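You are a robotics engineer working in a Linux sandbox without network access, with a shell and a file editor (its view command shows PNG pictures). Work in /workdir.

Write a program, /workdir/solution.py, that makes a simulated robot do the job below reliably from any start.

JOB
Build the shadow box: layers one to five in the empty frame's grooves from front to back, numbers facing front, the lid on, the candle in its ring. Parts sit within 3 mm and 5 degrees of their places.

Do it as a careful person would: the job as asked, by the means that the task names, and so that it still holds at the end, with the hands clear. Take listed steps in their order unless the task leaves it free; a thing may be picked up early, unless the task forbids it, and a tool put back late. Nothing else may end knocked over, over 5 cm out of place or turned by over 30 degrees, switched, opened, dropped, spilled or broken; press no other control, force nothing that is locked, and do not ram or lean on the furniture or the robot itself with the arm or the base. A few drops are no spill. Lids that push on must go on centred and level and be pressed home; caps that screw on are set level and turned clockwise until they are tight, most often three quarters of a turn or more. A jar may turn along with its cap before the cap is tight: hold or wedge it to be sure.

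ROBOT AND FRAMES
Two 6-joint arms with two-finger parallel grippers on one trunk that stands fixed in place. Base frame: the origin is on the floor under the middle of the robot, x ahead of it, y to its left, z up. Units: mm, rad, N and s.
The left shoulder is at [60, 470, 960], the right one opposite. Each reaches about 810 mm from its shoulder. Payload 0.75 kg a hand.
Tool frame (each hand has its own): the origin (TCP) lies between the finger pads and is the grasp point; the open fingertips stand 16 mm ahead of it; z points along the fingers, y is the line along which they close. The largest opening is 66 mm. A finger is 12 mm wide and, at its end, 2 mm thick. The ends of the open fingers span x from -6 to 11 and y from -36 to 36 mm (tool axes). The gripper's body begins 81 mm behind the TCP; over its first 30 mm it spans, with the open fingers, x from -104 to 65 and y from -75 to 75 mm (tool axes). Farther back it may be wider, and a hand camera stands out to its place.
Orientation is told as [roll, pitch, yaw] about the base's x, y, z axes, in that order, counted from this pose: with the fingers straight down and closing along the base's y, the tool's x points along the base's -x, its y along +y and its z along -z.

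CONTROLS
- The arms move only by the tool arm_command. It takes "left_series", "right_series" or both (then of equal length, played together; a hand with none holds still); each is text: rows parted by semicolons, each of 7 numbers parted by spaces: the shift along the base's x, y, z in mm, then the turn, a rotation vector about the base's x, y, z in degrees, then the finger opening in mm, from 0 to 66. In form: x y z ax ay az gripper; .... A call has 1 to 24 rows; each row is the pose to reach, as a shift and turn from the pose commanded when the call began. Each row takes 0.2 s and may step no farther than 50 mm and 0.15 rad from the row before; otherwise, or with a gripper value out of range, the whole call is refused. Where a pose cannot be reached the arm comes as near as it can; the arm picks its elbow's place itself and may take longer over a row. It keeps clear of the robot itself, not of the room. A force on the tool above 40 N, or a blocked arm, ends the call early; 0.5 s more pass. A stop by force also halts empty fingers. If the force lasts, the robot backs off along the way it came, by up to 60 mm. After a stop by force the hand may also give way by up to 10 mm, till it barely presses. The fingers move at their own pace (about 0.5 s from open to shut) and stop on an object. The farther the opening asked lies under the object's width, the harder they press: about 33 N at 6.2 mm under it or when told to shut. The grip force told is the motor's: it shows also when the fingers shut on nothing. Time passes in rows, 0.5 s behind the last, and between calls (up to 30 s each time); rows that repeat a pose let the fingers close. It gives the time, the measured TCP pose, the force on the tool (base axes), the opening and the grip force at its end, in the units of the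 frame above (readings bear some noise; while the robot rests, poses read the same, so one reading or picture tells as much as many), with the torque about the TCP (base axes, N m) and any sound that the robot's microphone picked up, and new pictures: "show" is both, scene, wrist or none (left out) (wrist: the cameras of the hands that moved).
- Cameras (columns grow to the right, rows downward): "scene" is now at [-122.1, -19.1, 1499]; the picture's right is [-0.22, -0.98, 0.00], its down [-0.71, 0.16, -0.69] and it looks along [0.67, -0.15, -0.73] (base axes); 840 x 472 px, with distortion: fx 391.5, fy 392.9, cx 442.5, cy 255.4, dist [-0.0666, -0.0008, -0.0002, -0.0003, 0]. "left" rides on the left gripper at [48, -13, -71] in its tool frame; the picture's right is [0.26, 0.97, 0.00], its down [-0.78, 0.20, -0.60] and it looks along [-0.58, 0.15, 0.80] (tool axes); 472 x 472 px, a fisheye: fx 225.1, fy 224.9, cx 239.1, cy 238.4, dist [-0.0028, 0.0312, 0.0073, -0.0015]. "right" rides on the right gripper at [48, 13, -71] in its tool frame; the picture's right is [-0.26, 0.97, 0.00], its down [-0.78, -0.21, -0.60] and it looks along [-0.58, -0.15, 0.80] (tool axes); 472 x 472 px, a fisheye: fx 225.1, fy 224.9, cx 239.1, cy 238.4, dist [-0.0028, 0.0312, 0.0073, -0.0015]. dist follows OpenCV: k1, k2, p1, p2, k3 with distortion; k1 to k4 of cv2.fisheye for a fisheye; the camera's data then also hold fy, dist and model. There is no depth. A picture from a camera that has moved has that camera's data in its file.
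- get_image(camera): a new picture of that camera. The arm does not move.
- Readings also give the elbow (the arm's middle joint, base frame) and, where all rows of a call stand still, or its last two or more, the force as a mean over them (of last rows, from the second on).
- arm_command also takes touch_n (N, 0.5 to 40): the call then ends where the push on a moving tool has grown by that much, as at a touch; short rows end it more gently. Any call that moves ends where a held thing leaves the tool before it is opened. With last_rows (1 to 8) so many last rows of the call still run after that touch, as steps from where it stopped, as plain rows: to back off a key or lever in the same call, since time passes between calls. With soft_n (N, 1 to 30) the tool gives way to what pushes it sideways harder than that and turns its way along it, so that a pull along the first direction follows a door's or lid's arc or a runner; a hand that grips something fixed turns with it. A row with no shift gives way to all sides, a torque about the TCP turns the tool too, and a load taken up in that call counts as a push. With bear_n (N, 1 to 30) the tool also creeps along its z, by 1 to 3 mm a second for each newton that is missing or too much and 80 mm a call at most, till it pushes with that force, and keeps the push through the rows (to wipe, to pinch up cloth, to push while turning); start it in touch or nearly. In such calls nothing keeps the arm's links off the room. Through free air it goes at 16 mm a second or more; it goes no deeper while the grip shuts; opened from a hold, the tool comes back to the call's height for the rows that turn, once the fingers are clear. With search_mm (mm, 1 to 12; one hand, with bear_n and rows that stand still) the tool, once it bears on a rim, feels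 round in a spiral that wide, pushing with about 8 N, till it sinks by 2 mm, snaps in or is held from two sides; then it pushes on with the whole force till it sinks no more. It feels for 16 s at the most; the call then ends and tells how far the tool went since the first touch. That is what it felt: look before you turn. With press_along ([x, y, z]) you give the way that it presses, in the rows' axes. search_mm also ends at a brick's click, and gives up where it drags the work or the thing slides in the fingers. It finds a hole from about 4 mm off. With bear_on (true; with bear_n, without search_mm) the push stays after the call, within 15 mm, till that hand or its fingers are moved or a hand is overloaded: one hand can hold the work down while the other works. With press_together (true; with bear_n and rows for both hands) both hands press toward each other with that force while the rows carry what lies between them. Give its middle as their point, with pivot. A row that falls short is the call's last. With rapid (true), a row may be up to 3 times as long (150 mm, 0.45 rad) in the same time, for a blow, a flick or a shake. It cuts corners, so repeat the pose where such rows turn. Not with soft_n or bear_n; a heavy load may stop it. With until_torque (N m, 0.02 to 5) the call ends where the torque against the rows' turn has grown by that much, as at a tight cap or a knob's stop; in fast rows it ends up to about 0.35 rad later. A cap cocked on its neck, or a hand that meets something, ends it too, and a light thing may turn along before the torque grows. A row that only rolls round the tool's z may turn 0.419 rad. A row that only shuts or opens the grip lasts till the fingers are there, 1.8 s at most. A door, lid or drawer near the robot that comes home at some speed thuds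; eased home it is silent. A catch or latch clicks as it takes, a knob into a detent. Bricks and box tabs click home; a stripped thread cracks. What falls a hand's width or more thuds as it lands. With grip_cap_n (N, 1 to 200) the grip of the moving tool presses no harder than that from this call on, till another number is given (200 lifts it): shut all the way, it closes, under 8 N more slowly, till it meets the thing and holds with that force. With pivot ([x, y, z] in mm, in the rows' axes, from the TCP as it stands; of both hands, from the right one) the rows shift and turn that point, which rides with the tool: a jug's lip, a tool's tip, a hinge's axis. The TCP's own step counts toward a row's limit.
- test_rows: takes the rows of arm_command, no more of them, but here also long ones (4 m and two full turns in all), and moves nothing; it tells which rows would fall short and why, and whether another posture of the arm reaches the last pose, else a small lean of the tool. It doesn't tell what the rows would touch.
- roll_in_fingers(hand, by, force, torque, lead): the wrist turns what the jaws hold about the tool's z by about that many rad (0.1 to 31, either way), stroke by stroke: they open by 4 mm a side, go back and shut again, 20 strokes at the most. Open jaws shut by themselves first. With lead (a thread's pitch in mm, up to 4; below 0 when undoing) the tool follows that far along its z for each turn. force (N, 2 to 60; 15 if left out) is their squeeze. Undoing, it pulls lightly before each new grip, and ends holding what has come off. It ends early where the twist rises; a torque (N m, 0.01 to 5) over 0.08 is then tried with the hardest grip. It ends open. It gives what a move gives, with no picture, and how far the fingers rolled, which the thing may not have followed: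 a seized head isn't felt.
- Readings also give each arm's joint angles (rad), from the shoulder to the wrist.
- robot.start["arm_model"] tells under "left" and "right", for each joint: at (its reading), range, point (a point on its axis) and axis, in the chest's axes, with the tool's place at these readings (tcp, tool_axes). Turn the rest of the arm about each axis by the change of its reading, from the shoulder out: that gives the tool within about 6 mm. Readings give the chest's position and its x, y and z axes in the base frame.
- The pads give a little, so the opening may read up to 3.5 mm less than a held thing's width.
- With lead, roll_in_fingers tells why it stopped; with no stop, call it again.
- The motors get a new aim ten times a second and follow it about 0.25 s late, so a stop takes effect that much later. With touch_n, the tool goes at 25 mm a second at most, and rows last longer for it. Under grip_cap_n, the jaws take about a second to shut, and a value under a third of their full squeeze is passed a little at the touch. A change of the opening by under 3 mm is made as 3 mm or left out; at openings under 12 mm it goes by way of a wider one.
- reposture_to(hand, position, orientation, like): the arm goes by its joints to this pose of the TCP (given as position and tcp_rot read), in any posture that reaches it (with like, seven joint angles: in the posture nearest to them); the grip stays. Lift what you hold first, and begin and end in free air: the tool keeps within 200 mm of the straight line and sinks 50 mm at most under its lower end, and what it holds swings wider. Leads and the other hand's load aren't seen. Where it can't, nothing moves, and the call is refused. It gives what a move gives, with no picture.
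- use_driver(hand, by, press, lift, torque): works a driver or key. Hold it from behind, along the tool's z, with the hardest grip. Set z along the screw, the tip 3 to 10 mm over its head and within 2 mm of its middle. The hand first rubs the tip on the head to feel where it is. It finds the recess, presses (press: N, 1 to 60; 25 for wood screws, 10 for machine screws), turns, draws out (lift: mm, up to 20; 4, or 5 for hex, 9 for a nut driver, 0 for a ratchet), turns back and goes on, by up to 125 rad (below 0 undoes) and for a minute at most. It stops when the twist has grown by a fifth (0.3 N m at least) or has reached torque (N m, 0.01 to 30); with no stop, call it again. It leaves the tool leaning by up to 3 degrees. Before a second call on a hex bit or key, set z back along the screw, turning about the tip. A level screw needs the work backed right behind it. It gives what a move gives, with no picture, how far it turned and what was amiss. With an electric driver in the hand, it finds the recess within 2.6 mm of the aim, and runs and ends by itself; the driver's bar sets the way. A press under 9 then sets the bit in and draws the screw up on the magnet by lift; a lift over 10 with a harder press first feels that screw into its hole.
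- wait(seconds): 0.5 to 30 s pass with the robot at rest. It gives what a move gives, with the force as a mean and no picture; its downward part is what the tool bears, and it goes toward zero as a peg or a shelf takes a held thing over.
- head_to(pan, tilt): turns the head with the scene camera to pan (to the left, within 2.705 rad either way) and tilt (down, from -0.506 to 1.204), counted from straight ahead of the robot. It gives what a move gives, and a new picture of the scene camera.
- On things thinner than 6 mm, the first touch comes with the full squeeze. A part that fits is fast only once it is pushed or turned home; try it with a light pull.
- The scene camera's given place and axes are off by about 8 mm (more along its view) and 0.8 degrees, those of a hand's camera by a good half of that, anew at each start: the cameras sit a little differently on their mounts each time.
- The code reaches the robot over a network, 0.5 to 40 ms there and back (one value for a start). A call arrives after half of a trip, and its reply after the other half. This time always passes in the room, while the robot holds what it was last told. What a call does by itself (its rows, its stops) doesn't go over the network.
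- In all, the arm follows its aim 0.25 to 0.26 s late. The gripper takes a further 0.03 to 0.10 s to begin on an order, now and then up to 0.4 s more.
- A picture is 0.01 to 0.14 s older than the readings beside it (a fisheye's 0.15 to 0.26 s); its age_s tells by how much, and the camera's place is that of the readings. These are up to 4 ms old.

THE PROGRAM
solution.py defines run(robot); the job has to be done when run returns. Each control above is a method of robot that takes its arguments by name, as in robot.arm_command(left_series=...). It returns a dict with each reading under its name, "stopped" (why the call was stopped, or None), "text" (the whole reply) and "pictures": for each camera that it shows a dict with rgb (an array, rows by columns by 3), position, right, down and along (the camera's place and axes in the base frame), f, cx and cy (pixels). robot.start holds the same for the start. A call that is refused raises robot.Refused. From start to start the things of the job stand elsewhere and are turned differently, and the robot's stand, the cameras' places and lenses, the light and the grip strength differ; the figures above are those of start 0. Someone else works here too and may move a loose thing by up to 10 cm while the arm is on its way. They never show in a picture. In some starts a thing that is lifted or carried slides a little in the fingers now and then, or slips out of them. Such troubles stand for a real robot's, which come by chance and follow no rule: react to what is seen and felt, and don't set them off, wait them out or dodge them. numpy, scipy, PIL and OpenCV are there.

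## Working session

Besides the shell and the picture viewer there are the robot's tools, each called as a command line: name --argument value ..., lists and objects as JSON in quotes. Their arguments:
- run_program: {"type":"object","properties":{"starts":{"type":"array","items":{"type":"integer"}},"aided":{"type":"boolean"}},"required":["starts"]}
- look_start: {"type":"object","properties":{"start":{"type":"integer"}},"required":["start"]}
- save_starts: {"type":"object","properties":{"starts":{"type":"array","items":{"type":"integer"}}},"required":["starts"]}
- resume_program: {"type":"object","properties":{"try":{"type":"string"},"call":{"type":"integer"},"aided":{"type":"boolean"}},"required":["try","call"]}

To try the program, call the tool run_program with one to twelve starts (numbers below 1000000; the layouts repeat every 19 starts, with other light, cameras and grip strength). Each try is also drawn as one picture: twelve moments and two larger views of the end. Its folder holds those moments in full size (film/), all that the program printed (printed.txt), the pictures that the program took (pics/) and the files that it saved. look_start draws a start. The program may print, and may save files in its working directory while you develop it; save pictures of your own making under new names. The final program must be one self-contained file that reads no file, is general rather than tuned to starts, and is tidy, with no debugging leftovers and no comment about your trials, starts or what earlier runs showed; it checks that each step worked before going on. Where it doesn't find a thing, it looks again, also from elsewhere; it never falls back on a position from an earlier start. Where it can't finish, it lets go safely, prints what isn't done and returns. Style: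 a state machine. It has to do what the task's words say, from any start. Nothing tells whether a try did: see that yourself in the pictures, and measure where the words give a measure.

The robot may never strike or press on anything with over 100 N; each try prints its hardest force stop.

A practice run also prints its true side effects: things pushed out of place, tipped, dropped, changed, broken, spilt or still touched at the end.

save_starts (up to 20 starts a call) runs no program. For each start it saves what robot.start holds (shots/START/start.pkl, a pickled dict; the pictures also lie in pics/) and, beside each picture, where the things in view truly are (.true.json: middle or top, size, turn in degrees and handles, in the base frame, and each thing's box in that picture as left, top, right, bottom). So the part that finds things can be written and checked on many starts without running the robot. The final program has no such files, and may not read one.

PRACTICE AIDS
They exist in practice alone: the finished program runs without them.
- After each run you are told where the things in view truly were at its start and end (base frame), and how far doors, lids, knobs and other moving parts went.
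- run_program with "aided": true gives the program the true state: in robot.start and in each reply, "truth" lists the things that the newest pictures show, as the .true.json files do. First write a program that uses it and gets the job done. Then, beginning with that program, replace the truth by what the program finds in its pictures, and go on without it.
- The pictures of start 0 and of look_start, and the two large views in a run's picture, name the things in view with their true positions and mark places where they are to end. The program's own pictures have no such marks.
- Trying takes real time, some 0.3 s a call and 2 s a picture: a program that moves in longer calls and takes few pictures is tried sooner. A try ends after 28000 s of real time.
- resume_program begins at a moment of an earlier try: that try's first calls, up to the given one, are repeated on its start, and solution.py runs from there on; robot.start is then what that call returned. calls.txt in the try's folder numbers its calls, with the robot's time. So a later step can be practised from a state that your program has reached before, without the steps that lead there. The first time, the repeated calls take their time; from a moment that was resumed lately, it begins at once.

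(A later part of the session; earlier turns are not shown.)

run_program --starts '[501,504,505,506,507,508,509,510,511,512,513,514]'

```text
start 501: the program ran to its end; ended at 1064 s after 358 calls; force stops 0; side effects: none; picture: runs/033_start501/film.png
truly, at the start (base frame, mm): empty shadow frame middle [388.0, -111.0, 802.0], turned -90.0 degrees; green scene layer middle [398.0, 74.0, 813.0], turned -90.0 degrees; red scene layer middle [458.0, 75.0, 813.0], turned -90.0 degrees; teal scene layer middle [338.0, 74.0, 813.0], turned -90.0 degrees; purple scene layer middle [428.0, 75.0, 813.0], turned -90.0 degrees; blue scene layer middle [363.0, 74.0, 813.0], turned -90.0 degrees; shadow frame lid middle [356.0, -288.0, 775.0], turned -90.0 degrees; battery candle middle [456.0, -270.0, 793.0], turned -180.0 degrees; slotted layer holder middle [395.0, 74.0, 760.0], turned -90.0 degrees; teal project mat middle [396.0, -151.0, 744.0], turned -90.0 degrees; glued sample scene middle [437.0, -462.0, 825.0], turned -90.0 degrees; rubber stamp middle [590.0, -340.0, 753.0], turned -84.0 degrees; card scrap middle [580.0, 100.0, 741.0], turned -170.0 degrees
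truly, at the end (base frame, mm): empty shadow frame middle [388.0, -110.0, 802.0], turned -90.0 degrees; green scene layer middle [345.0, -111.0, 817.0], turned -90.0 degrees; red scene layer middle [355.0, -110.0, 817.0], turned -90.0 degrees; teal scene layer middle [364.0, -110.0, 817.0], turned -90.0 degrees; shadow frame lid middle [364.0, -110.0, 874.0], turned 90.0 degrees; battery candle middle [422.0, -111.0, 805.0], turned -162.0 degrees; glued sample scene middle [437.0, -462.0, 825.0], turned -90.0 degrees
truly, parts that move: dies drawer slides from 0 (shut) to 304 (open) mm: 0 at the start, 0 to 0 on the way, 0 at the end

start 504: the program ran to its end; ended at 1022 s after 356 calls; force stops 0; side effects: none; picture: runs/033_start504/film.png
truly, at the start (base frame, mm): empty shadow frame middle [341.0, -56.0, 802.0], turned -89.0 degrees; green scene layer middle [349.0, 129.0, 813.0], turned -89.0 degrees; red scene layer middle [409.0, 130.0, 813.0], turned -89.0 degrees; teal scene layer middle [289.0, 128.0, 813.0], turned -89.0 degrees; purple scene layer middle [379.0, 129.0, 813.0], turned -89.0 degrees; blue scene layer middle [314.0, 128.0, 813.0], turned -89.0 degrees; shadow frame lid middle [311.0, -234.0, 775.0], turned -89.0 degrees; battery candle middle [411.0, -215.0, 793.0], turned -179.0 degrees; slotted layer holder middle [346.0, 129.0, 760.0], turned -89.0 degrees; teal project mat middle [349.0, -96.0, 744.0], turned -89.0 degrees; card scrap middle [530.0, 150.0, 741.0], turned -170.0 degrees; glued sample scene middle [394.0, -408.0, 825.0], turned -89.0 degrees; rubber stamp middle [540.0, -290.0, 753.0], turned -84.0 degrees; card blank middle [570.0, -50.0, 741.0], turned -86.0 degrees; rubber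 stamp middle [600.0, -220.0, 753.0], turned -90.0 degrees; ink cube middle [640.0, 170.0, 755.0], turned -100.0 degrees
truly, at the end (base frame, mm): empty shadow frame middle [341.0, -57.0, 802.0], turned -89.0 degrees; green scene layer middle [298.0, -58.0, 817.0], turned -89.0 degrees; red scene layer middle [308.0, -57.0, 817.0], turned -89.0 degrees; teal scene layer middle [318.0, -56.0, 817.0], turned -89.0 degrees; shadow frame lid middle [317.0, -57.0, 874.0], turned 91.0 degrees; battery candle middle [375.0, -57.0, 805.0], turned -144.0 degrees; glued sample scene middle [394.0, -408.0, 825.0], turned -89.0 degrees; card blank middle [560.0, 470.0, 741.0], turned -88.0 degrees; envelope middle [560.0, -440.0, 741.0], turned -88.0 degrees
truly, parts that move: stamp platform lid turns from 0 (shut) to 168 (open) degrees: -0.8 at the start, -0.8 to -0.8 on the way, -0.8 at the end

start 505: the program ran to its end; ended at 901 s after 321 calls; force stops 0; side effects: none; picture: runs/033_start505/film.png
truly, at the start (base frame, mm): empty shadow frame middle [294.0, -28.0, 802.0], turned -91.0 degrees; green scene layer middle [307.0, 157.0, 813.0], turned -91.0 degrees; red scene layer middle [367.0, 156.0, 813.0], turned -91.0 degrees; teal scene layer middle [247.0, 158.0, 813.0], turned -91.0 degrees; purple scene layer middle [337.0, 157.0, 813.0], turned -91.0 degrees; blue scene layer middle [271.0, 157.0, 813.0], turned -91.0 degrees; shadow frame lid middle [260.0, -205.0, 775.0], turned -91.0 degrees; battery candle middle [360.0, -189.0, 793.0], turned 179.0 degrees; slotted layer holder middle [304.0, 157.0, 760.0], turned -91.0 degrees; teal project mat middle [302.0, -68.0, 744.0], turned -91.0 degrees; card scrap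 middle [480.0, 200.0, 741.0], turned -170.0 degrees; glued sample scene middle [339.0, -380.0, 825.0], turned -91.0 degrees; card blank middle [520.0, 0.0, 741.0], turned -86.0 degrees; ink cube middle [590.0, 220.0, 755.0], turned -100.0 degrees; rubber stamp middle [490.0, -240.0, 753.0], turned -84.0 degrees; card blank middle [510.0, 360.0, 741.0], turned -91.0 degrees
truly, at the end (base frame, mm): empty shadow frame middle [294.0, -28.0, 802.0], turned -91.0 degrees; green scene layer middle [251.0, -27.0, 817.0], turned -91.0 degrees; red scene layer middle [261.0, -27.0, 817.0], turned -91.0 degrees; teal scene layer middle [271.0, -28.0, 817.0], turned -91.0 degrees; shadow frame lid middle [269.0, -28.0, 874.0], turned 89.0 degrees; battery candle middle [328.0, -28.0, 805.0], turned 64.0 degrees; glued sample scene middle [339.0, -380.0, 825.0], turned -91.0 degrees; card blank middle [510.0, 520.0, 741.0], turned -88.0 degrees; card blank middle [510.0, 360.0, 741.0], turned -91.0 degrees; powdered card middle [520.0, -570.0, 741.0], turned -92.0 degrees; envelope middle [510.0, -390.0, 741.0], turned -88.0 degrees; slotted layer holder middle [304.0, 156.0, 760.0], turned -90.0 degrees; card scrap middle [520.0, 690.0, 741.0], turned -80.0 degrees
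truly, parts that move: stamp platform lid turns from 0 (shut) to 168 (open) degrees: -0.8 at the start, -0.8 to -0.8 on the way, -0.8 at the end

start 506: the program ran to its end; ended at 936 s after 327 calls; force stops 0; side effects: none; picture: runs/033_start506/film.png
truly, at the start (base frame, mm): empty shadow frame middle [290.0, -35.0, 802.0], turned -89.0 degrees; green scene layer middle [298.0, 150.0, 813.0], turned -89.0 degrees; red scene layer middle [358.0, 151.0, 813.0], turned -89.0 degrees; teal scene layer middle [238.0, 149.0, 813.0], turned -89.0 degrees; purple scene layer middle [328.0, 150.0, 813.0], turned -89.0 degrees; blue scene layer middle [262.0, 149.0, 813.0], turned -89.0 degrees; shadow frame lid middle [260.0, -213.0, 775.0], turned -89.0 degrees; battery candle middle [360.0, -194.0, 793.0], turned -179.0 degrees; slotted layer holder middle [295.0, 150.0, 760.0], turned -89.0 degrees; card scrap middle [480.0, 200.0, 741.0], turned -170.0 degrees; teal project mat middle [298.0, -75.0, 744.0], turned -89.0 degrees; card blank middle [520.0, 0.0, 741.0], turned -86.0 degrees; rubber stamp middle [490.0, -240.0, 753.0], turned -84.0 degrees; ink cube middle [590.0, 220.0, 755.0], turned -100.0 degrees; glued sample scene middle [344.0, -386.0, 825.0], turned -89.0 degrees; rubber stamp middle [550.0, -170.0, 753.0], turned -90.0 degrees
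truly, at the end (base frame, mm): empty shadow frame middle [290.0, -35.0, 802.0], turned -89.0 degrees; green scene layer middle [246.0, -35.0, 817.0], turned -89.0 degrees; red scene layer middle [257.0, -36.0, 817.0], turned -89.0 degrees; teal scene layer middle [267.0, -36.0, 817.0], turned -89.0 degrees; shadow frame lid middle [266.0, -35.0, 874.0], turned -89.0 degrees; battery candle middle [324.0, -34.0, 805.0], turned 59.0 degrees; glued sample scene middle [344.0, -386.0, 825.0], turned -89.0 degrees; card blank middle [510.0, 520.0, 741.0], turned -88.0 degrees; card blank middle [510.0, 360.0, 741.0], turned -91.0 degrees; powdered card middle [520.0, -570.0, 741.0], turned -92.0 degrees; envelope middle [510.0, -390.0, 741.0], turned -88.0 degrees; card scrap middle [520.0, 690.0, 741.0], turned -80.0 degrees; slotted layer holder middle [294.0, 149.0, 760.0], turned -89.0 degrees

start 507: the program ran to its end; ended at 959 s after 340 calls; force stops 0; side effects: none; picture: runs/033_start507/film.png
truly, at the start (base frame, mm): empty shadow frame middle [385.0, -94.0, 802.0], turned -89.0 degrees; green scene layer middle [392.0, 91.0, 813.0], turned -89.0 degrees; red scene layer middle [452.0, 92.0, 813.0], turned -89.0 degrees; teal scene layer middle [332.0, 90.0, 813.0], turned -89.0 degrees; purple scene layer middle [422.0, 91.0, 813.0], turned -89.0 degrees; blue scene layer middle [357.0, 90.0, 813.0], turned -89.0 degrees; shadow frame lid middle [355.0, -272.0, 775.0], turned -89.0 degrees; battery candle middle [455.0, -253.0, 793.0], turned -179.0 degrees; slotted layer holder middle [389.0, 91.0, 760.0], turned -89.0 degrees; teal project mat middle [393.0, -134.0, 744.0], turned -89.0 degrees; glued sample scene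 middle [439.0, -445.0, 825.0], turned -89.0 degrees; card scrap middle [580.0, 150.0, 741.0], turned -170.0 degrees; card blank middle [620.0, -50.0, 741.0], turned -86.0 degrees; rubber stamp middle [590.0, -290.0, 753.0], turned -84.0 degrees; ink cube middle [690.0, 170.0, 755.0], turned -100.0 degrees; card blank middle [610.0, 310.0, 741.0], turned -91.0 degrees
truly, at the end (base frame, mm): empty shadow frame middle [385.0, -94.0, 802.0], turned -89.0 degrees; green scene layer middle [342.0, -95.0, 817.0], turned -89.0 degrees; red scene layer middle [352.0, -96.0, 817.0], turned -89.0 degrees; teal scene layer middle [362.0, -95.0, 817.0], turned -89.0 degrees; shadow frame lid middle [361.0, -95.0, 874.0], turned 91.0 degrees; battery candle middle [419.0, -94.0, 805.0], turned -52.0 degrees; glued sample scene middle [439.0, -445.0, 825.0], turned -89.0 degrees; card blank middle [610.0, 470.0, 741.0], turned -88.0 degrees
truly, parts that move: dies drawer slides from 0 (shut) to 304 (open) mm: 0 at the start, 0 to 0 on the way, 0 at the end

start 508: the program ran to its end; ended at 930 s after 333 calls; force stops 0; side effects: none; picture: runs/033_start508/film.png
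truly, at the start (base frame, mm): empty shadow frame middle [341.0, 6.0, 802.0], turned 148.0 degrees; green scene layer middle [353.0, 184.0, 813.0], turned -90.0 degrees; red scene layer middle [413.0, 184.0, 813.0], turned -90.0 degrees; teal scene layer middle [293.0, 183.0, 813.0], turned -90.0 degrees; purple scene layer middle [383.0, 184.0, 813.0], turned -90.0 degrees; blue scene layer middle [317.0, 183.0, 813.0], turned -90.0 degrees; shadow frame lid middle [312.0, -179.0, 775.0], turned -90.0 degrees; battery candle middle [412.0, -161.0, 793.0], turned -180.0 degrees; teal project mat middle [351.0, -41.0, 744.0], turned -90.0 degrees; glued sample scene middle [394.0, -353.0, 825.0], turned -90.0 degrees; slotted layer holder middle [350.0, 184.0, 760.0], turned -90.0 degrees; rubber stamp middle [540.0, -190.0, 753.0], turned -84.0 degrees; rubber stamp middle [600.0, -120.0, 753.0], turned -90.0 degrees; card scrap middle [530.0, 250.0, 741.0], turned -170.0 degrees; card blank middle [570.0, 50.0, 741.0], turned -86.0 degrees; envelope middle [560.0, -340.0, 741.0], turned -88.0 degrees
truly, at the end (base frame, mm): empty shadow frame middle [341.0, 6.0, 802.0], turned 148.0 degrees; shadow frame lid middle [354.0, 26.0, 874.0], turned -32.0 degrees; battery candle middle [323.0, -23.0, 805.0], turned 131.0 degrees; glued sample scene middle [394.0, -353.0, 825.0], turned -90.0 degrees; card blank middle [560.0, 570.0, 741.0], turned -88.0 degrees; card blank middle [560.0, 410.0, 741.0], turned -91.0 degrees; slotted layer holder middle [349.0, 185.0, 760.0], turned -90.0 degrees; powdered card middle [570.0, -520.0, 741.0], turned -92.0 degrees; envelope middle [560.0, -340.0, 741.0], turned -88.0 degrees
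Trouble with the lid: the right arm stopped: stopped in row 5 (right hand): the held thing left the tool; the commanded pose is now the measured one

start 509: the program ran to its end; ended at 901 s after 323 calls; force stops 0; side effects: none; picture: runs/033_start509/film.png
truly, at the start (base frame, mm): empty shadow frame middle [316.0, -7.0, 802.0], turned 136.0 degrees; green scene layer middle [347.0, 162.0, 813.0], turned -90.0 degrees; red scene layer middle [407.0, 162.0, 813.0], turned -90.0 degrees; teal scene layer middle [287.0, 163.0, 813.0], turned -90.0 degrees; purple scene layer middle [377.0, 162.0, 813.0], turned -90.0 degrees; blue scene layer middle [312.0, 162.0, 813.0], turned -90.0 degrees; shadow frame lid middle [302.0, -200.0, 775.0], turned -90.0 degrees; battery candle middle [402.0, -183.0, 793.0], turned 180.0 degrees; slotted layer holder middle [344.0, 162.0, 760.0], turned -90.0 degrees; teal project mat middle [343.0, -63.0, 744.0], turned -90.0 degrees; card scrap middle [530.0, 250.0, 741.0], turned -170.0 degrees; card blank middle [570.0, 50.0, 741.0], turned -86.0 degrees; ink cube middle [640.0, 270.0, 755.0], turned -100.0 degrees; card blank middle [560.0, 410.0, 741.0], turned -91.0 degrees; glued sample scene middle [382.0, -375.0, 825.0], turned -90.0 degrees; rubber stamp middle [540.0, -190.0, 753.0], turned -84.0 degrees
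truly, at the end (base frame, mm): empty shadow frame middle [316.0, -7.0, 802.0], turned 136.0 degrees; shadow frame lid middle [333.0, 10.0, 874.0], turned 136.0 degrees; battery candle middle [293.0, -32.0, 805.0], turned 83.0 degrees; glued sample scene middle [382.0, -375.0, 825.0], turned -90.0 degrees; card blank middle [560.0, 410.0, 741.0], turned -91.0 degrees; card blank middle [560.0, 570.0, 741.0], turned -88.0 degrees; powdered card middle [570.0, -520.0, 741.0], turned -92.0 degrees; slotted layer holder middle [344.0, 163.0, 760.0], turned -90.0 degrees

start 510: the program ran to its end; ended at 1158 s after 390 calls; force stops 0; side effects: none; picture: runs/033_start510/film.png
truly, at the start (base frame, mm): empty shadow frame middle [340.0, 30.0, 802.0], turned -90.0 degrees; green scene layer middle [351.0, 215.0, 813.0], turned -90.0 degrees; red scene layer middle [411.0, 215.0, 813.0], turned -90.0 degrees; teal scene layer middle [291.0, 215.0, 813.0], turned -90.0 degrees; purple scene layer middle [381.0, 215.0, 813.0], turned -90.0 degrees; blue scene layer middle [315.0, 215.0, 813.0], turned -90.0 degrees; shadow frame lid middle [308.0, -147.0, 775.0], turned -90.0 degrees; battery candle middle [408.0, -130.0, 793.0], turned 180.0 degrees; teal project mat middle [348.0, -10.0, 744.0], turned -90.0 degrees; glued sample scene middle [388.0, -322.0, 825.0], turned -90.0 degrees; slotted layer holder middle [348.0, 215.0, 760.0], turned -90.0 degrees; rubber stamp middle [540.0, -190.0, 753.0], turned -84.0 degrees; card blank middle [570.0, 50.0, 741.0], turned -86.0 degrees; rubber stamp middle [600.0, -120.0, 753.0], turned -90.0 degrees; card scrap middle [530.0, 250.0, 741.0], turned -170.0 degrees; envelope middle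 [560.0, -340.0, 741.0], turned -88.0 degrees
truly, at the end (base frame, mm): empty shadow frame middle [341.0, 30.0, 802.0], turned -90.0 degrees; green scene layer middle [297.0, 31.0, 817.0], turned -90.0 degrees; red scene layer middle [307.0, 30.0, 817.0], turned -90.0 degrees; teal scene layer middle [317.0, 30.0, 817.0], turned -90.0 degrees; shadow frame lid middle [316.0, 30.0, 874.0], turned 90.0 degrees; battery candle middle [374.0, 30.0, 805.0], turned -120.0 degrees; glued sample scene middle [389.0, -322.0, 825.0], turned -90.0 degrees; slotted layer holder middle [348.0, 215.0, 760.0], turned -90.0 degrees; powdered card middle [570.0, -520.0, 741.0], turned -92.0 degrees; card blank middle [560.0, 570.0, 741.0], turned -88.0 degrees; card blank middle [560.0, 410.0, 741.0], turned -91.0 degrees; envelope middle [560.0, -340.0, 741.0], turned -88.0 degrees

start 511: the program ran to its end; ended at 1045 s after 362 calls; force stops 0; side effects: none; picture: runs/033_start511/film.png
truly, at the start (base frame, mm): empty shadow frame middle [296.0, -17.0, 802.0], turned 94.0 degrees; green scene layer middle [352.0, 179.0, 813.0], turned -91.0 degrees; red scene layer middle [412.0, 177.0, 813.0], turned -91.0 degrees; teal scene layer middle [292.0, 180.0, 813.0], turned -91.0 degrees; purple scene layer middle [382.0, 178.0, 813.0], turned -91.0 degrees; blue scene layer middle [317.0, 179.0, 813.0], turned -91.0 degrees; shadow frame lid middle [302.0, -183.0, 775.0], turned -91.0 degrees; battery candle middle [403.0, -167.0, 793.0], turned 179.0 degrees; teal project mat middle [345.0, -46.0, 744.0], turned -91.0 degrees; glued sample scene middle [380.0, -359.0, 825.0], turned -91.0 degrees; rubber stamp middle [540.0, -240.0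, 753.0], turned -84.0 degrees; slotted layer holder middle [349.0, 179.0, 760.0], turned -91.0 degrees; rubber stamp middle [600.0, -170.0, 753.0], turned -90.0 degrees; card blank middle [570.0, 0.0, 741.0], turned -86.0 degrees; envelope middle [560.0, -390.0, 741.0], turned -88.0 degrees; card scrap middle [530.0, 200.0, 741.0], turned -170.0 degrees
truly, at the end (base frame, mm): empty shadow frame middle [296.0, -16.0, 802.0], turned 95.0 degrees; shadow frame lid middle [321.0, -14.0, 874.0], turned -85.0 degrees; battery candle middle [262.0, -19.0, 805.0], turned 168.0 degrees; glued sample scene middle [380.0, -359.0, 825.0], turned -91.0 degrees; card blank middle [560.0, 520.0, 741.0], turned -88.0 degrees; slotted layer holder middle [349.0, 179.0, 760.0], turned -91.0 degrees; envelope middle [560.0, -390.0, 741.0], turned -88.0 degrees; powdered card middle [570.0, -570.0, 741.0], turned -92.0 degrees; card blank middle [560.0, 360.0, 741.0], turned -91.0 degrees

start 512: the program ran to its end; ended at 955 s after 340 calls; force stops 0; side effects: none; picture: runs/033_start512/film.png
truly, at the start (base frame, mm): empty shadow frame middle [289.0, -102.0, 802.0], turned -171.0 degrees; green scene layer middle [303.0, 101.0, 813.0], turned -91.0 degrees; red scene layer middle [363.0, 100.0, 813.0], turned -91.0 degrees; teal scene layer middle [242.0, 101.0, 813.0], turned -91.0 degrees; purple scene layer middle [333.0, 100.0, 813.0], turned -91.0 degrees; blue scene layer middle [267.0, 101.0, 813.0], turned -91.0 degrees; shadow frame lid middle [255.0, -261.0, 775.0], turned -91.0 degrees; battery candle middle [371.0, -232.0, 793.0], turned 152.0 degrees; slotted layer holder middle [300.0, 101.0, 760.0], turned -91.0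 degrees; card scrap middle [480.0, 150.0, 741.0], turned -170.0 degrees; teal project mat middle [297.0, -124.0, 744.0], turned -91.0 degrees; ink cube middle [590.0, 170.0, 755.0], turned -100.0 degrees; glued sample scene middle [334.0, -437.0, 825.0], turned -91.0 degrees; card blank middle [520.0, -50.0, 741.0], turned -86.0 degrees; rubber stamp middle [490.0, -290.0, 753.0], turned -84.0 degrees; card blank middle [510.0, 310.0, 741.0], turned -91.0 degrees
truly, at the end (base frame, mm): empty shadow frame middle [291.0, -103.0, 802.0], turned -170.0 degrees; green scene layer middle [284.0, -60.0, 817.0], turned -170.0 degrees; shadow frame lid middle [287.0, -79.0, 874.0], turned 10.0 degrees; battery candle middle [297.0, -137.0, 805.0], turned 110.0 degrees; glued sample scene middle [334.0, -437.0, 825.0], turned -91.0 degrees; card blank middle [510.0, 470.0, 741.0], turned -88.0 degrees; envelope middle [510.0, -440.0, 741.0], turned -88.0 degrees; powdered card middle [520.0, -620.0, 741.0], turned -92.0 degrees; card blank middle [510.0, 310.0, 741.0], turned -91.0 degrees; card scrap middle [520.0, 640.0, 741.0], turned -80.0 degrees; rubber stamp middle [490.0, -290.0, 753.0], turned -84.0 degrees
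truly, parts that move: stamp platform lid turns from 0 (shut) to 168 (open) degrees: -0.8 at the start, -0.8 to -0.8 on the way, -0.8 at the end

start 513: the program ran to its end; ended at 929 s after 327 calls; force stops 0; side effects: none; picture: runs/033_start513/film.png
truly, at the start (base frame, mm): empty shadow frame middle [440.0, -121.0, 802.0], turned -64.0 degrees; green scene layer middle [451.0, 65.0, 813.0], turned -90.0 degrees; red scene layer middle [511.0, 65.0, 813.0], turned -90.0 degrees; teal scene layer middle [391.0, 65.0, 813.0], turned -90.0 degrees; purple scene layer middle [481.0, 65.0, 813.0], turned -90.0 degrees; blue scene layer middle [415.0, 65.0, 813.0], turned -90.0 degrees; shadow frame lid middle [408.0, -297.0, 775.0], turned -90.0 degrees; battery candle middle [522.0, -295.0, 793.0], turned -176.0 degrees; slotted layer holder middle [448.0, 65.0, 760.0], turned -90.0 degrees; glued sample scene middle [488.0, -472.0, 825.0], turned -90.0 degrees; teal project mat middle [448.0, -160.0, 744.0], turned -90.0 degrees; rubber stamp middle [640.0, -340.0, 753.0], turned -84.0 degrees; card scrap middle [630.0, 100.0, 741.0], turned -170.0 degrees; rubber stamp middle [700.0, -270.0, 753.0], turned -90.0 degrees
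truly, at the end (base frame, mm): empty shadow frame middle [440.0, -121.0, 802.0], turned -64.0 degrees; green scene layer middle [400.0, -140.0, 817.0], turned -64.0 degrees; red scene layer middle [409.0, -136.0, 817.0], turned -64.0 degrees; teal scene layer middle [418.0, -131.0, 817.0], turned -64.0 degrees; purple scene layer middle [427.0, -128.0, 817.0], turned -64.0 degrees; shadow frame lid middle [417.0, -133.0, 874.0], turned -64.0 degrees; battery candle middle [470.0, -107.0, 805.0], turned 126.0 degrees; glued sample scene middle [488.0, -472.0, 825.0], turned -90.0 degrees
truly, parts that move: dies drawer slides from 0 (shut) to 304 (open) mm: 0 at the start, 0 to 0 on the way, 0 at the end

start 514: the program ran to its end; ended at 966 s after 346 calls; force stops 0; side effects: none; picture: runs/033_start514/film.png
truly, at the start (base frame, mm): empty shadow frame middle [290.0, -68.0, 802.0], turned -90.0 degrees; green scene layer middle [300.0, 117.0, 813.0], turned -90.0 degrees; red scene layer middle [360.0, 118.0, 813.0], turned -90.0 degrees; teal scene layer middle [240.0, 117.0, 813.0], turned -90.0 degrees; purple scene layer middle [330.0, 117.0, 813.0], turned -90.0 degrees; blue scene layer middle [264.0, 117.0, 813.0], turned -90.0 degrees; shadow frame lid middle [258.0, -245.0, 775.0], turned -90.0 degrees; battery candle middle [344.0, -248.0, 793.0], turned -52.0 degrees; slotted layer holder middle [297.0, 117.0, 760.0], turned -90.0 degrees; glued sample scene middle [340.0, -420.0, 825.0], turned -90.0 degrees; teal project mat middle [298.0, -108.0, 744.0], turned -90.0 degrees; rubber stamp middle [490.0, -290.0, 753.0], turned -84.0 degrees; card scrap middle [480.0, 150.0, 741.0], turned -170.0 degrees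; rubber stamp middle [550.0, -220.0, 753.0], turned -90.0 degrees; ink cube middle [590.0, 170.0, 755.0], turned -100.0 degrees; card blank middle [520.0, -50.0, 741.0], turned -86.0 degrees
truly, at the end (base frame, mm): empty shadow frame middle [290.0, -68.0, 802.0], turned -90.0 degrees; green scene layer middle [246.0, -68.0, 817.0], turned -90.0 degrees; red scene layer middle [257.0, -68.0, 817.0], turned -90.0 degrees; teal scene layer middle [267.0, -67.0, 817.0], turned -90.0 degrees; shadow frame lid middle [266.0, -67.0, 874.0], turned 90.0 degrees; battery candle middle [325.0, -67.0, 805.0], turned -38.0 degrees; glued sample scene middle [340.0, -420.0, 825.0], turned -90.0 degrees; card blank middle [510.0, 470.0, 741.0], turned -88.0 degrees; envelope middle [510.0, -440.0, 741.0], turned -88.0 degrees; card scrap middle [520.0, 640.0, 741.0], turned -80.0 degrees; powdered card middle [520.0, -620.0, 741.0], turned -92.0 degrees; card blank middle [510.0, 310.0, 741.0], turned -91.0 degrees; rubber stamp middle [490.0, -290.0, 753.0], turned -84.0 degrees
truly, parts that move: stamp platform lid turns from 0 (shut) to 168 (open) degrees: -0.8 at the start, -0.8 to -0.8 on the way, -0.8 at the end
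Trouble with the lid: the right arm stopped: stopped in row 7 (right hand): the held thing left the tool; the commanded pose is now the measured one
```

```bash
cd /workdir && cmp solution.py final_033.py && echo same && ls runs | tail -15 && ls runs/033_start508 runs/033_start508/pics | head -80 && cat runs/033_start508/printed.txt && sed -n 1,60p dev/lib.py
```

```text
same
032_start104
032_start107
032_start22
033_start501
033_start504
033_start505
033_start506
033_start507
033_start508
033_start509
033_start510
033_start511
033_start512
033_start513
033_start514
runs/033_start508:
calls.txt
film
film.png
pics
printed.txt
solution.py

runs/033_start508/pics:
000_left.json
000_left.png
000_right.json
000_right.png
000_scene.json
000_scene.png
002_left.json
002_left.png
005_right.json
005_right.png
006_scene.json
006_scene.png
012_left.json
012_left.png
015_left.json
015_left.png
019_left.json
019_left.png
022_left.json
022_left.png
034_right.json
034_right.png
035_left.json
035_left.png
036_right.json
036_right.png
040_left.json
040_left.png
041_right.json
041_right.png
050_left.json
050_left.png
051_right.json
051_right.png
058_left.json
058_left.png
059_right.json
059_right.png
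069_right.json
069_right.png
077_scene.json
077_scene.png
080_left.json
080_left.png
082_left.json
082_left.png
085_left.json
085_left.png
094_right.json
094_right.png
095_left.json
095_left.png
096_right.json
096_right.png
100_left.json
100_left.png
101_right.json
101_right.png
114_left.json
114_left.png
115_right.json
115_right.png
121_left.json
121_left.png
122_right.json
122_right.png
132_right.json
132_right.png
139_scene.json
139_scene.png
141_left.json
Trouble with the lid: the right arm stopped: stopped in row 5 (right hand): the held thing left the tool; the commanded pose is now the measured one
import glob,pickle,os,json
_here=os.path.dirname(os.path.abspath(__file__))
for _f in sorted(glob.glob(_here+'/../src/*.py')): exec(compile(open(_f).read(),_f,'exec'))
from scipy.optimize import least_squares
wrap=lambda a:(a+np.pi)%(2*np.pi)-np.pi
R0=np.diag([-1.,1,-1])
def readpose(r,h): return pose(r[h+'_position'],Rotation.from_euler('xyz',r[h+'_tcp_rot']).as_matrix()@R0)
def pics(run,cam):
    out=[];last={}
    for tag,r in pickle.load(open(_here+'/../runs/'+run+'/log.pkl','rb')):
        last={**last,**r}
        if cam in (r.get('pictures') or {}): out.append((tag,r['pictures'][cam],last))
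    return out
def start(s): return pickle.load(open(f'{_here}/../shots/{s}/start.pkl','rb'))
def truth(s):
    th={}
    for c in ['scene','left','right']:
        for t in json.load(open(f'{_here}/../shots/{s}/pics/000_{c}.true.json'))['things']: th[t['name']]=t
    return th
def overlay(view,scene,bodies,s=3,gamma=.8,im=None,reach=1.5):
    if im is None: im=cv2.resize((255*(np.clip(view.rgb,0,255)/255)**gamma).astype(np.uint8)[...,::-1],None,fx=s,fy=s,interpolation=cv2.INTER_CUBIC)
    o=Outline(view,scene,bodies)
    if len(o.points)==0: return im
    off,w=o.measure(reach)
    for a,ww,e in zip(o.pixels,w,off):
        cv2.circle(im,tuple(np.round(((a+.5)*s-.5)*16).astype(int)),int(5*s),(255,255,255) if ww<.1 else (0,255,0) if abs(e)<.5 else (0,0,255),-1,cv2.LINE_AA,4)
    return im
def ortho(view,M,o,ux,uy,w,h,s,gamma=1):
    a,b=np.meshgrid((np.arange(int(w*s))+.5)/s,(np.arange(int(h*s))+.5)/s)
    P=np.array(o,float)+a[...,None]*np.array(ux,float)+b[...,None]*np.array(uy,float)
    return (255*(np.clip(view.sample(view.project(apply(M,P))),0,255)/255)**gamma).astype(np.uint8)[...,::-1].copy()
def rule(im,s,x0,y0,st=10):
    h,w=im.shape[:2]
    for x in np.arange(np.ceil(x0/st)*st,x0+w/s,st):
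        u=int((x-x0)*s); cv2.line(im,(u,0),(u,8),(0,255,255)); cv2.line(im,(u,h-8),(u,h),(0,255,255)); cv2.putText(im,'%d'%x,(u+2,20),0,.4,(0,255,255))
    for y in np.arange(np.floor(y0/st)*st,y0-h/s,-st):
        v=int((y0-y)*s); cv2.line(im,(0,v),(8,v),(0,255,255));cv2.line(im,(w-8,v),(w,v),(0,255,255)); cv2.putText(im,'%d'%y,(10,v+4),0,.4,(0,255,255))
    return im
def sheet(ims,cols,name='a'):
    H=max(i.shape[0] for i in ims);W=max(i.shape[1] for i in ims)
    ims=[cv2.copyMakeBorder(np.ascontiguousarray(i),0,H-i.shape[0],0,W-i.shape[1],0) for i in ims]
    while len(ims)%cols: ims.append(ims[0]*0)
    cv2.imwrite(f'{_here}/../v/{name}.png',np.vstack([np.hstack(ims[i:i+cols]) for i in range(0,len(ims),cols)]))
def bundle(views,mk,par,free,groups=None,iters=(3,2,1.5,1.5),spread=(.05,.05,.05,8,8,8),pw=.1):
    """mk(par,i)->(scene,bodies). Each sample is tied to its edge by a linear model in the parameters (matched by nearest edge)."""
    par=dict(par); groups=groups or list(range(len(views))); G=max(groups)+1; nf=len(free); spread=np.array(spread)
    tot=np.zeros((G,6))
    def E(bs): return np.concatenate([apply(b.pose,b.shape.edges[:,:2]) for b in bs])
    for R in iters:
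        A=np.zeros((nf+6*G,nf+6*G)); rows=[]
        for i,v in enumerate(views):
            sc,bs=mk(par,i); o=Outline(v,sc,bs)
            if len(o.points)<5: continue
            off,w=o.measure(v,R); E0=E(bs); V0=E0.reshape(-1,3); J=np.zeros((len(off),nf+6*G))
            from scipy.spatial import cKDTree
            for k,n in enumerate(free):
                q=dict(par); q[n]+=.01; E1=E(mk(q,i)[1]); E1=np.concatenate([E1,E1[:,::-1]])
                d,j=cKDTree(E1.reshape(-1,6)).query(E0.reshape(-1,6)); E1=np.where((d<.1)[:,None,None],E1[j],E0)
                P=E1[o.edge,0]+(E1[o.edge,1]-E1[o.edge,0])*o.share[:,None]
                J[:,k]=((v.project(P)-o.pixels)*o.normals).sum(1)/.01
```

```bash
cd /workdir && for d in runs/033_start*; do echo "== $d"; cat $d/printed.txt; ls $d/pics/*_scene.png | xargs -n1 basename | tr '\n' ' '; echo; done; cat dev/picreplay.py
```

```text
== runs/033_start501
000_scene.png 006_scene.png 093_scene.png 155_scene.png 206_scene.png 271_scene.png 320_scene.png 370_scene.png 
== runs/033_start504
000_scene.png 006_scene.png 081_scene.png 146_scene.png 200_scene.png 255_scene.png 310_scene.png 364_scene.png 
== runs/033_start505
000_scene.png 009_scene.png 081_scene.png 146_scene.png 191_scene.png 243_scene.png 288_scene.png 325_scene.png 
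== runs/033_start506
000_scene.png 006_scene.png 077_scene.png 134_scene.png 179_scene.png 240_scene.png 290_scene.png 329_scene.png 
== runs/033_start507
000_scene.png 006_scene.png 077_scene.png 144_scene.png 201_scene.png 259_scene.png 307_scene.png 347_scene.png 
== runs/033_start508
Trouble with the lid: the right arm stopped: stopped in row 5 (right hand): the held thing left the tool; the commanded pose is now the measured one
000_scene.png 006_scene.png 077_scene.png 139_scene.png 190_scene.png 235_scene.png 285_scene.png 300_scene.png 338_scene.png 
== runs/033_start509
000_scene.png 006_scene.png 075_scene.png 129_scene.png 182_scene.png 233_scene.png 285_scene.png 326_scene.png 
== runs/033_start510
000_scene.png 010_scene.png 100_scene.png 165_scene.png 216_scene.png 277_scene.png 329_scene.png 372_scene.png 392_scene.png 
== runs/033_start511
000_scene.png 006_scene.png 074_scene.png 134_scene.png 199_scene.png 252_scene.png 306_scene.png 375_scene.png 
== runs/033_start512
000_scene.png 006_scene.png 085_scene.png 147_scene.png 204_scene.png 251_scene.png 305_scene.png 345_scene.png 
== runs/033_start513
000_scene.png 006_scene.png 073_scene.png 123_scene.png 172_scene.png 223_scene.png 289_scene.png 330_scene.png 
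== runs/033_start514
Trouble with the lid: the right arm stopped: stopped in row 7 (right hand): the held thing left the tool; the commanded pose is now the measured one
000_scene.png 009_scene.png 082_scene.png 142_scene.png 187_scene.png 240_scene.png 297_scene.png 309_scene.png 350_scene.png 
"""picreplay.py RUN [upto] : replays a final-build run from its pics/ alone (readings from the camera data)"""
import sys
from lib import *
from PIL import Image
exec(compile(open('/workdir/dev/hooks.py').read(),'hooks','exec'))
def load(run):
    out=[]
    for f in sorted(glob.glob(f'/workdir/runs/{run}/pics/*.png')):
        d=json.load(open(f[:-4]+'.json')); d['rgb']=np.array(Image.open(f).convert('RGB')); n,c=os.path.basename(f)[:-4].split('_'); out.append((int(n),c,d))
    return out
class Done(BaseException): pass
class Fake:
    class Refused(Exception): pass
    def __init__(s,run,upto):
        P=load(run); st=start(0); s.upto=upto
        s.m={h:inverse(readpose(st,h))@View(st['pictures'][h]).pose for h in HANDS}
        s.P=[p for p in P if p[0]>0]; s.start={'pictures':{c:d for n,c,d in P if n==0}}; s._log=[(0,0,{})]
        for h in HANDS: s.start.update(s.read(h,s.start['pictures'][h],66))
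    def read(s,h,d,w):
        T=View(d).pose@inverse(s.m[h])
        return {h+'_position':T[:3,3],h+'_tcp_rot':Rotation.from_matrix(T[:3,:3]@R0).as_euler('xyz'),h+'_grip_width':w,h+'_contact_force':[0,0,0]}
    def nxt(s,c):
        n,cc,d=s.P[0]
        if n>s.upto: raise Done
        if cc!=c: print('DIVERGED at',n,cc,c); raise Done
        s.P.pop(0); s._log=[(0,0,{})]*(n+1); return {'pictures':{c:d}}
    def get_image(s,camera): return s.nxt(camera)
    def head_to(s,**k): return s.nxt('scene')
def _mv(a,*x,**k):
    c,d=next(((c,d) for n,c,d in a.robot.P if c in (a.hand,'scene')),(0,None))
    if d is None: raise Done
    if c=='scene': a.reading=tool_of(a.hand,joints_of(a.hand,pose(-a.offsets[6:])@x[0][-1])[0]-a.offsets[:6]); return
    a.note(a.robot.read(a.hand,d,max(a.opening,.7)))
Arm.move=_mv; Arm._send=lambda a,*x: setattr(a,"width",max(a.opening,.7))
def play(run,upto=9999):
    j=Job(Fake(run,upto))
    try: j.run()
    except Done: pass
    return j
if __name__=='__main__': play(sys.argv[1],int(sys.argv[2]) if len(sys.argv)>2 else 9999)
```

```bash
cd /workdir/dev && cat hooks.py | head -80; for s in 501 504 505 506 507 508 509 510 511 512 513 514; do (timeout 550 python picreplay.py 033_start$s > /tmp/rp_$s.txt 2>&1 &) ; done; nproc; sleep 5; cat ../runs/033_start508/calls.txt | sed -n 255,300p | cut -c1-200
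```

```text
# ---- dev only: prints
import time as _tm
wrap = lambda a: (a + np.pi) % (2 * np.pi) - np.pi
np.set_printoptions(suppress=True, precision=1, linewidth=200)
_T0 = _tm.process_time()
import builtins as _bi
_LOG = None
def print(*a, **k):
    k.pop('flush', None)
    if _LOG is None or str(a[0]).startswith(('Trouble', 'Not done', 'REFUSED', 'END')): _bi.print(*a, **k)
    if _LOG is not None: _bi.print(*a, **k, file=_LOG, flush=True)
def _hook(cls, name, after=None, before=None):
    f = getattr(cls, name)
    def g(s, *a, **k):
        if before: before(s, *a, **k)
        r = f(s, *a, **k)
        if after: after(s, r, *a, **k)
        return r
    g.__name__ = name
    setattr(cls, name, g)
def _n(j): return len(getattr(j.robot, '_log', ())) - 1
_last = {}
_hook(Fit, 'refine', lambda s, r, *a: _last.update(fit=s))
_hook(Fit, 'redo', lambda s, r, *a: _last.update(fit=s))
_snaps = []
def _snap(j, state):
    import copy
    plain = lambda o, skip: {k: copy.deepcopy(v) for k, v in vars(o).items() if k not in skip}
    _snaps.append(dict(call=_n(j), state=state, things={k: b.pose.copy() for k, b in j.bench.things.items()}, bench=plain(j.bench, ('things', 'platform')), platform=j.bench.platform.pose,
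                       arms={h: plain(a, ('robot',)) for h, a in j.arms.items()}, todo=[p.name for p in j.todo], plan=j.plan and plain(j.plan, ()),
                       job=plain(j, ('robot', 'bench', 'arms', 'todo', 'plan', 'begin'))))
def _restore(j, s):
    j.bench.things = {k: Body(SHAPES[k], p) for k, p in s['things'].items()}; vars(j.bench).update(s['bench']); vars(j).update({k.replace('numbers_read', 'inspected'): v for k, v in s['job'].items() if k != 'troubles'})
    for h, a in j.arms.items(): vars(a).update(__import__('copy').deepcopy(s['arms'][h]))
    j.bench.platform.pose = s.get('platform', pose(((lambda a: a.tool - a.reading)(j.arms['left']))[:3, 3] * [1, 1, 0]))
    j.todo = [p for p in PARTS if p.name in s['todo']]
    if s['plan']: j.plan = Plan.__new__(Plan); vars(j.plan).update(s['plan'])
    return getattr(j, s['state'].replace('read_numbers', 'inspect_holder'))
for _s in [n for n in list(vars(Job))[list(vars(Job)).index('begin'):] if callable(vars(Job)[n])]:
    _hook(Job, _s, before=lambda j, _s=_s: _snap(j, _s) or print('[%d %.0fs] %s %s' % (_n(j), _tm.process_time() - _T0, _s, j.todo[0].name if j.todo else ''), flush=True))
_hook(Job, 'choose', lambda j, r: j.todo and j.plan and print('   plan', j.plan.hand, 'tilt %.0f' % (np.arcsin(-j.plan.grip[2, 0]) / DEG), 'release', j.plan.release))
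_hook(Arm, 'calibrate', lambda a, r: _last.pop('cal') or print('   mount', a.hand, a.mount[:3, 3], '%.2f' % _last['fit'].quality), lambda a: _last.update(cal=a.calibrated or a.opening < 66))
_hook(Bench, 'register', lambda b, r, *a: print('   reg', ' '.join('%s %.2f' % x for x in r[1].items()), 'cam', r[0].freedoms[0].taken * r[0].freedoms[0].spread / [DEG, DEG, DEG, 1, 1, 1]))
_hook(Bench, 'face_layers', lambda b, r, *a: print('   faces', [(k, round(yaw_of(b.things[k].pose) / DEG), round(b.things[k].pose[0, 2] / DEG)) for k in LAYERS]))
_cnt = [0]
_hook(Arm, '_swing', lambda a, r, *x: _cnt.__setitem__(0, _cnt[0] + 1))
_hook(Arm, 'home_in', lambda a, r, tool, *x: print('      settle x%d' % _cnt[0], a.hand, (a.tool - tool)[:3, 3], 'Fz', a.push), lambda *a: _cnt.__setitem__(0, 0))
def _ins(j, r):
    print('   inserted to', round(j.height(), 1), j.miss(0).mean(0), 'Fz', j.worker.push, r.__name__)
_hook(Job, 'insert', _ins)
def _loc(j, r, arm, name):
    if j.plan and j.hold is None and arm is j.worker and name == j.part.name:
        print('   [%d] tool-grip' % _n(j), arm.tool[:3, 3] - (j.body.pose @ j.plan.grip)[:3, 3], turn_of(inverse(j.body.pose @ j.plan.grip) @ arm.tool) / DEG)
_hook(Job, 'locate', _loc)
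def _watch(j, r, *a, **k):
    f = _last['fit']; m = (apply(j.body.pose, j.part.feet) - apply(j.seat(), j.part.feet)) @ j.bench.things['frame'].pose[:3, :3]; h = (j.hold if j.hold is not None else inverse(j.plan.grip)) @ j.plan.grip; rel = inverse(j.seat()) @ j.body.pose
    print('   [%d] watch q' % _n(j), [round(100 * f.quality_of([i])) for i in range(len(f.sights))], 'n', [round(f.count_of([i])) for i in range(len(f.sights))], 'feet', m.mean(0).round(2), 'rot', turn_of(rel) / DEG, 'hold', h[:3, 3], turn_of(h) / DEG, flush=True)
_hook(Job, 'watch', _watch)
_TN = {1: 'green scene layer', 2: 'red scene layer', 3: 'teal scene layer', 4: 'purple scene layer', 5: 'blue scene layer', 'lid': 'shadow frame lid', 'candle': 'battery candle', 'frame': 'empty shadow frame', 'holder': 'slotted layer holder'}
def _true(j, name):
    r = j.robot._log[-1][2]
    t = {x['name']: x for x in (r.get('truth') or [])} if not isinstance(r, str) else {}
    if _TN[name] not in t or _TN['frame'] not in t: return ''
    f, b = t[_TN['frame']], t[_TN[name]]; F = pose([*f['centre'][:2], 749], [0, 0, f['yaw'] * DEG]) @ pose([0, -57.5, 0])
    c = apply(inverse(F), b['centre']); mine = apply(inverse(j.bench.things['frame'].pose), j.bench.things[name].middle)
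    return 'TRUE-mine %s yaw %d tilt %d' % ((c - mine).round(1), wrap((b['yaw'] - f['yaw']) * DEG) / DEG, b['tilt'])
_hook(Job, 'watch', lambda j, r, *a, **k: (lambda s: s and print('       ', s))(_true(j, j.part.name)))

def _once(j, state):
    def first():
        del j.begin
        return state
    j.begin = first
_hook(Bench, 'find', lambda b, r, v, name, h: print('   find', name, r, r and b.things[name].middle, r and round(yaw_of(b.things[name].pose) / DEG)))
_hook(Arm, 'grip', lambda a, r, o: print('   grip', a.hand, o, '->', a.width))

_fits = []
_hook(Fit, 'refine', lambda s, r, *a: _fits.append(s) or _fits.__delitem__(slice(0, -2)))
2
255 724.8 s arm_command
256 726.9 s arm_command
257 728.0 s arm_command
258 732.9 s arm_command
259 734.1 s arm_command
260 735.1 s head_to
261 745.8 s arm_command
262 745.8 s get_image
263 751.9 s arm_command
264 756.1 s arm_command
265 756.1 s get_image
266 762.8 s arm_command
267 762.8 s get_image
268 765.7 s arm_command
269 767.8 s arm_command
270 773.4 s arm_command
271 775.7 s arm_command
272 781.5 s arm_command
273 781.5 s get_image
274 783.1 s get_image
275 783.1 s get_image
276 790.3 s arm_command
277 794.7 s arm_command
278 794.7 s get_image
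279 794.7 s get_image
280 802.4 s arm_command
281 807.4 s arm_command
282 807.4 s get_image
283 807.4 s get_image
284 810.4 s arm_command
285 811.5 s arm_command
286 811.5 s get_image
287 811.6 s get_image
288 814.6 s arm_command
289 817.0 s arm_command
290 817.0 s get_image
291 817.8 s get_image
292 823.9 s arm_command
293 829.3 s arm_command
294 831.2 s arm_command
295 832.3 s arm_command
296 833.3 s head_to
297 842.1 s arm_command
298 844.0 s arm_command
299 844.0 s get_image
300 848.9 s arm_command
```

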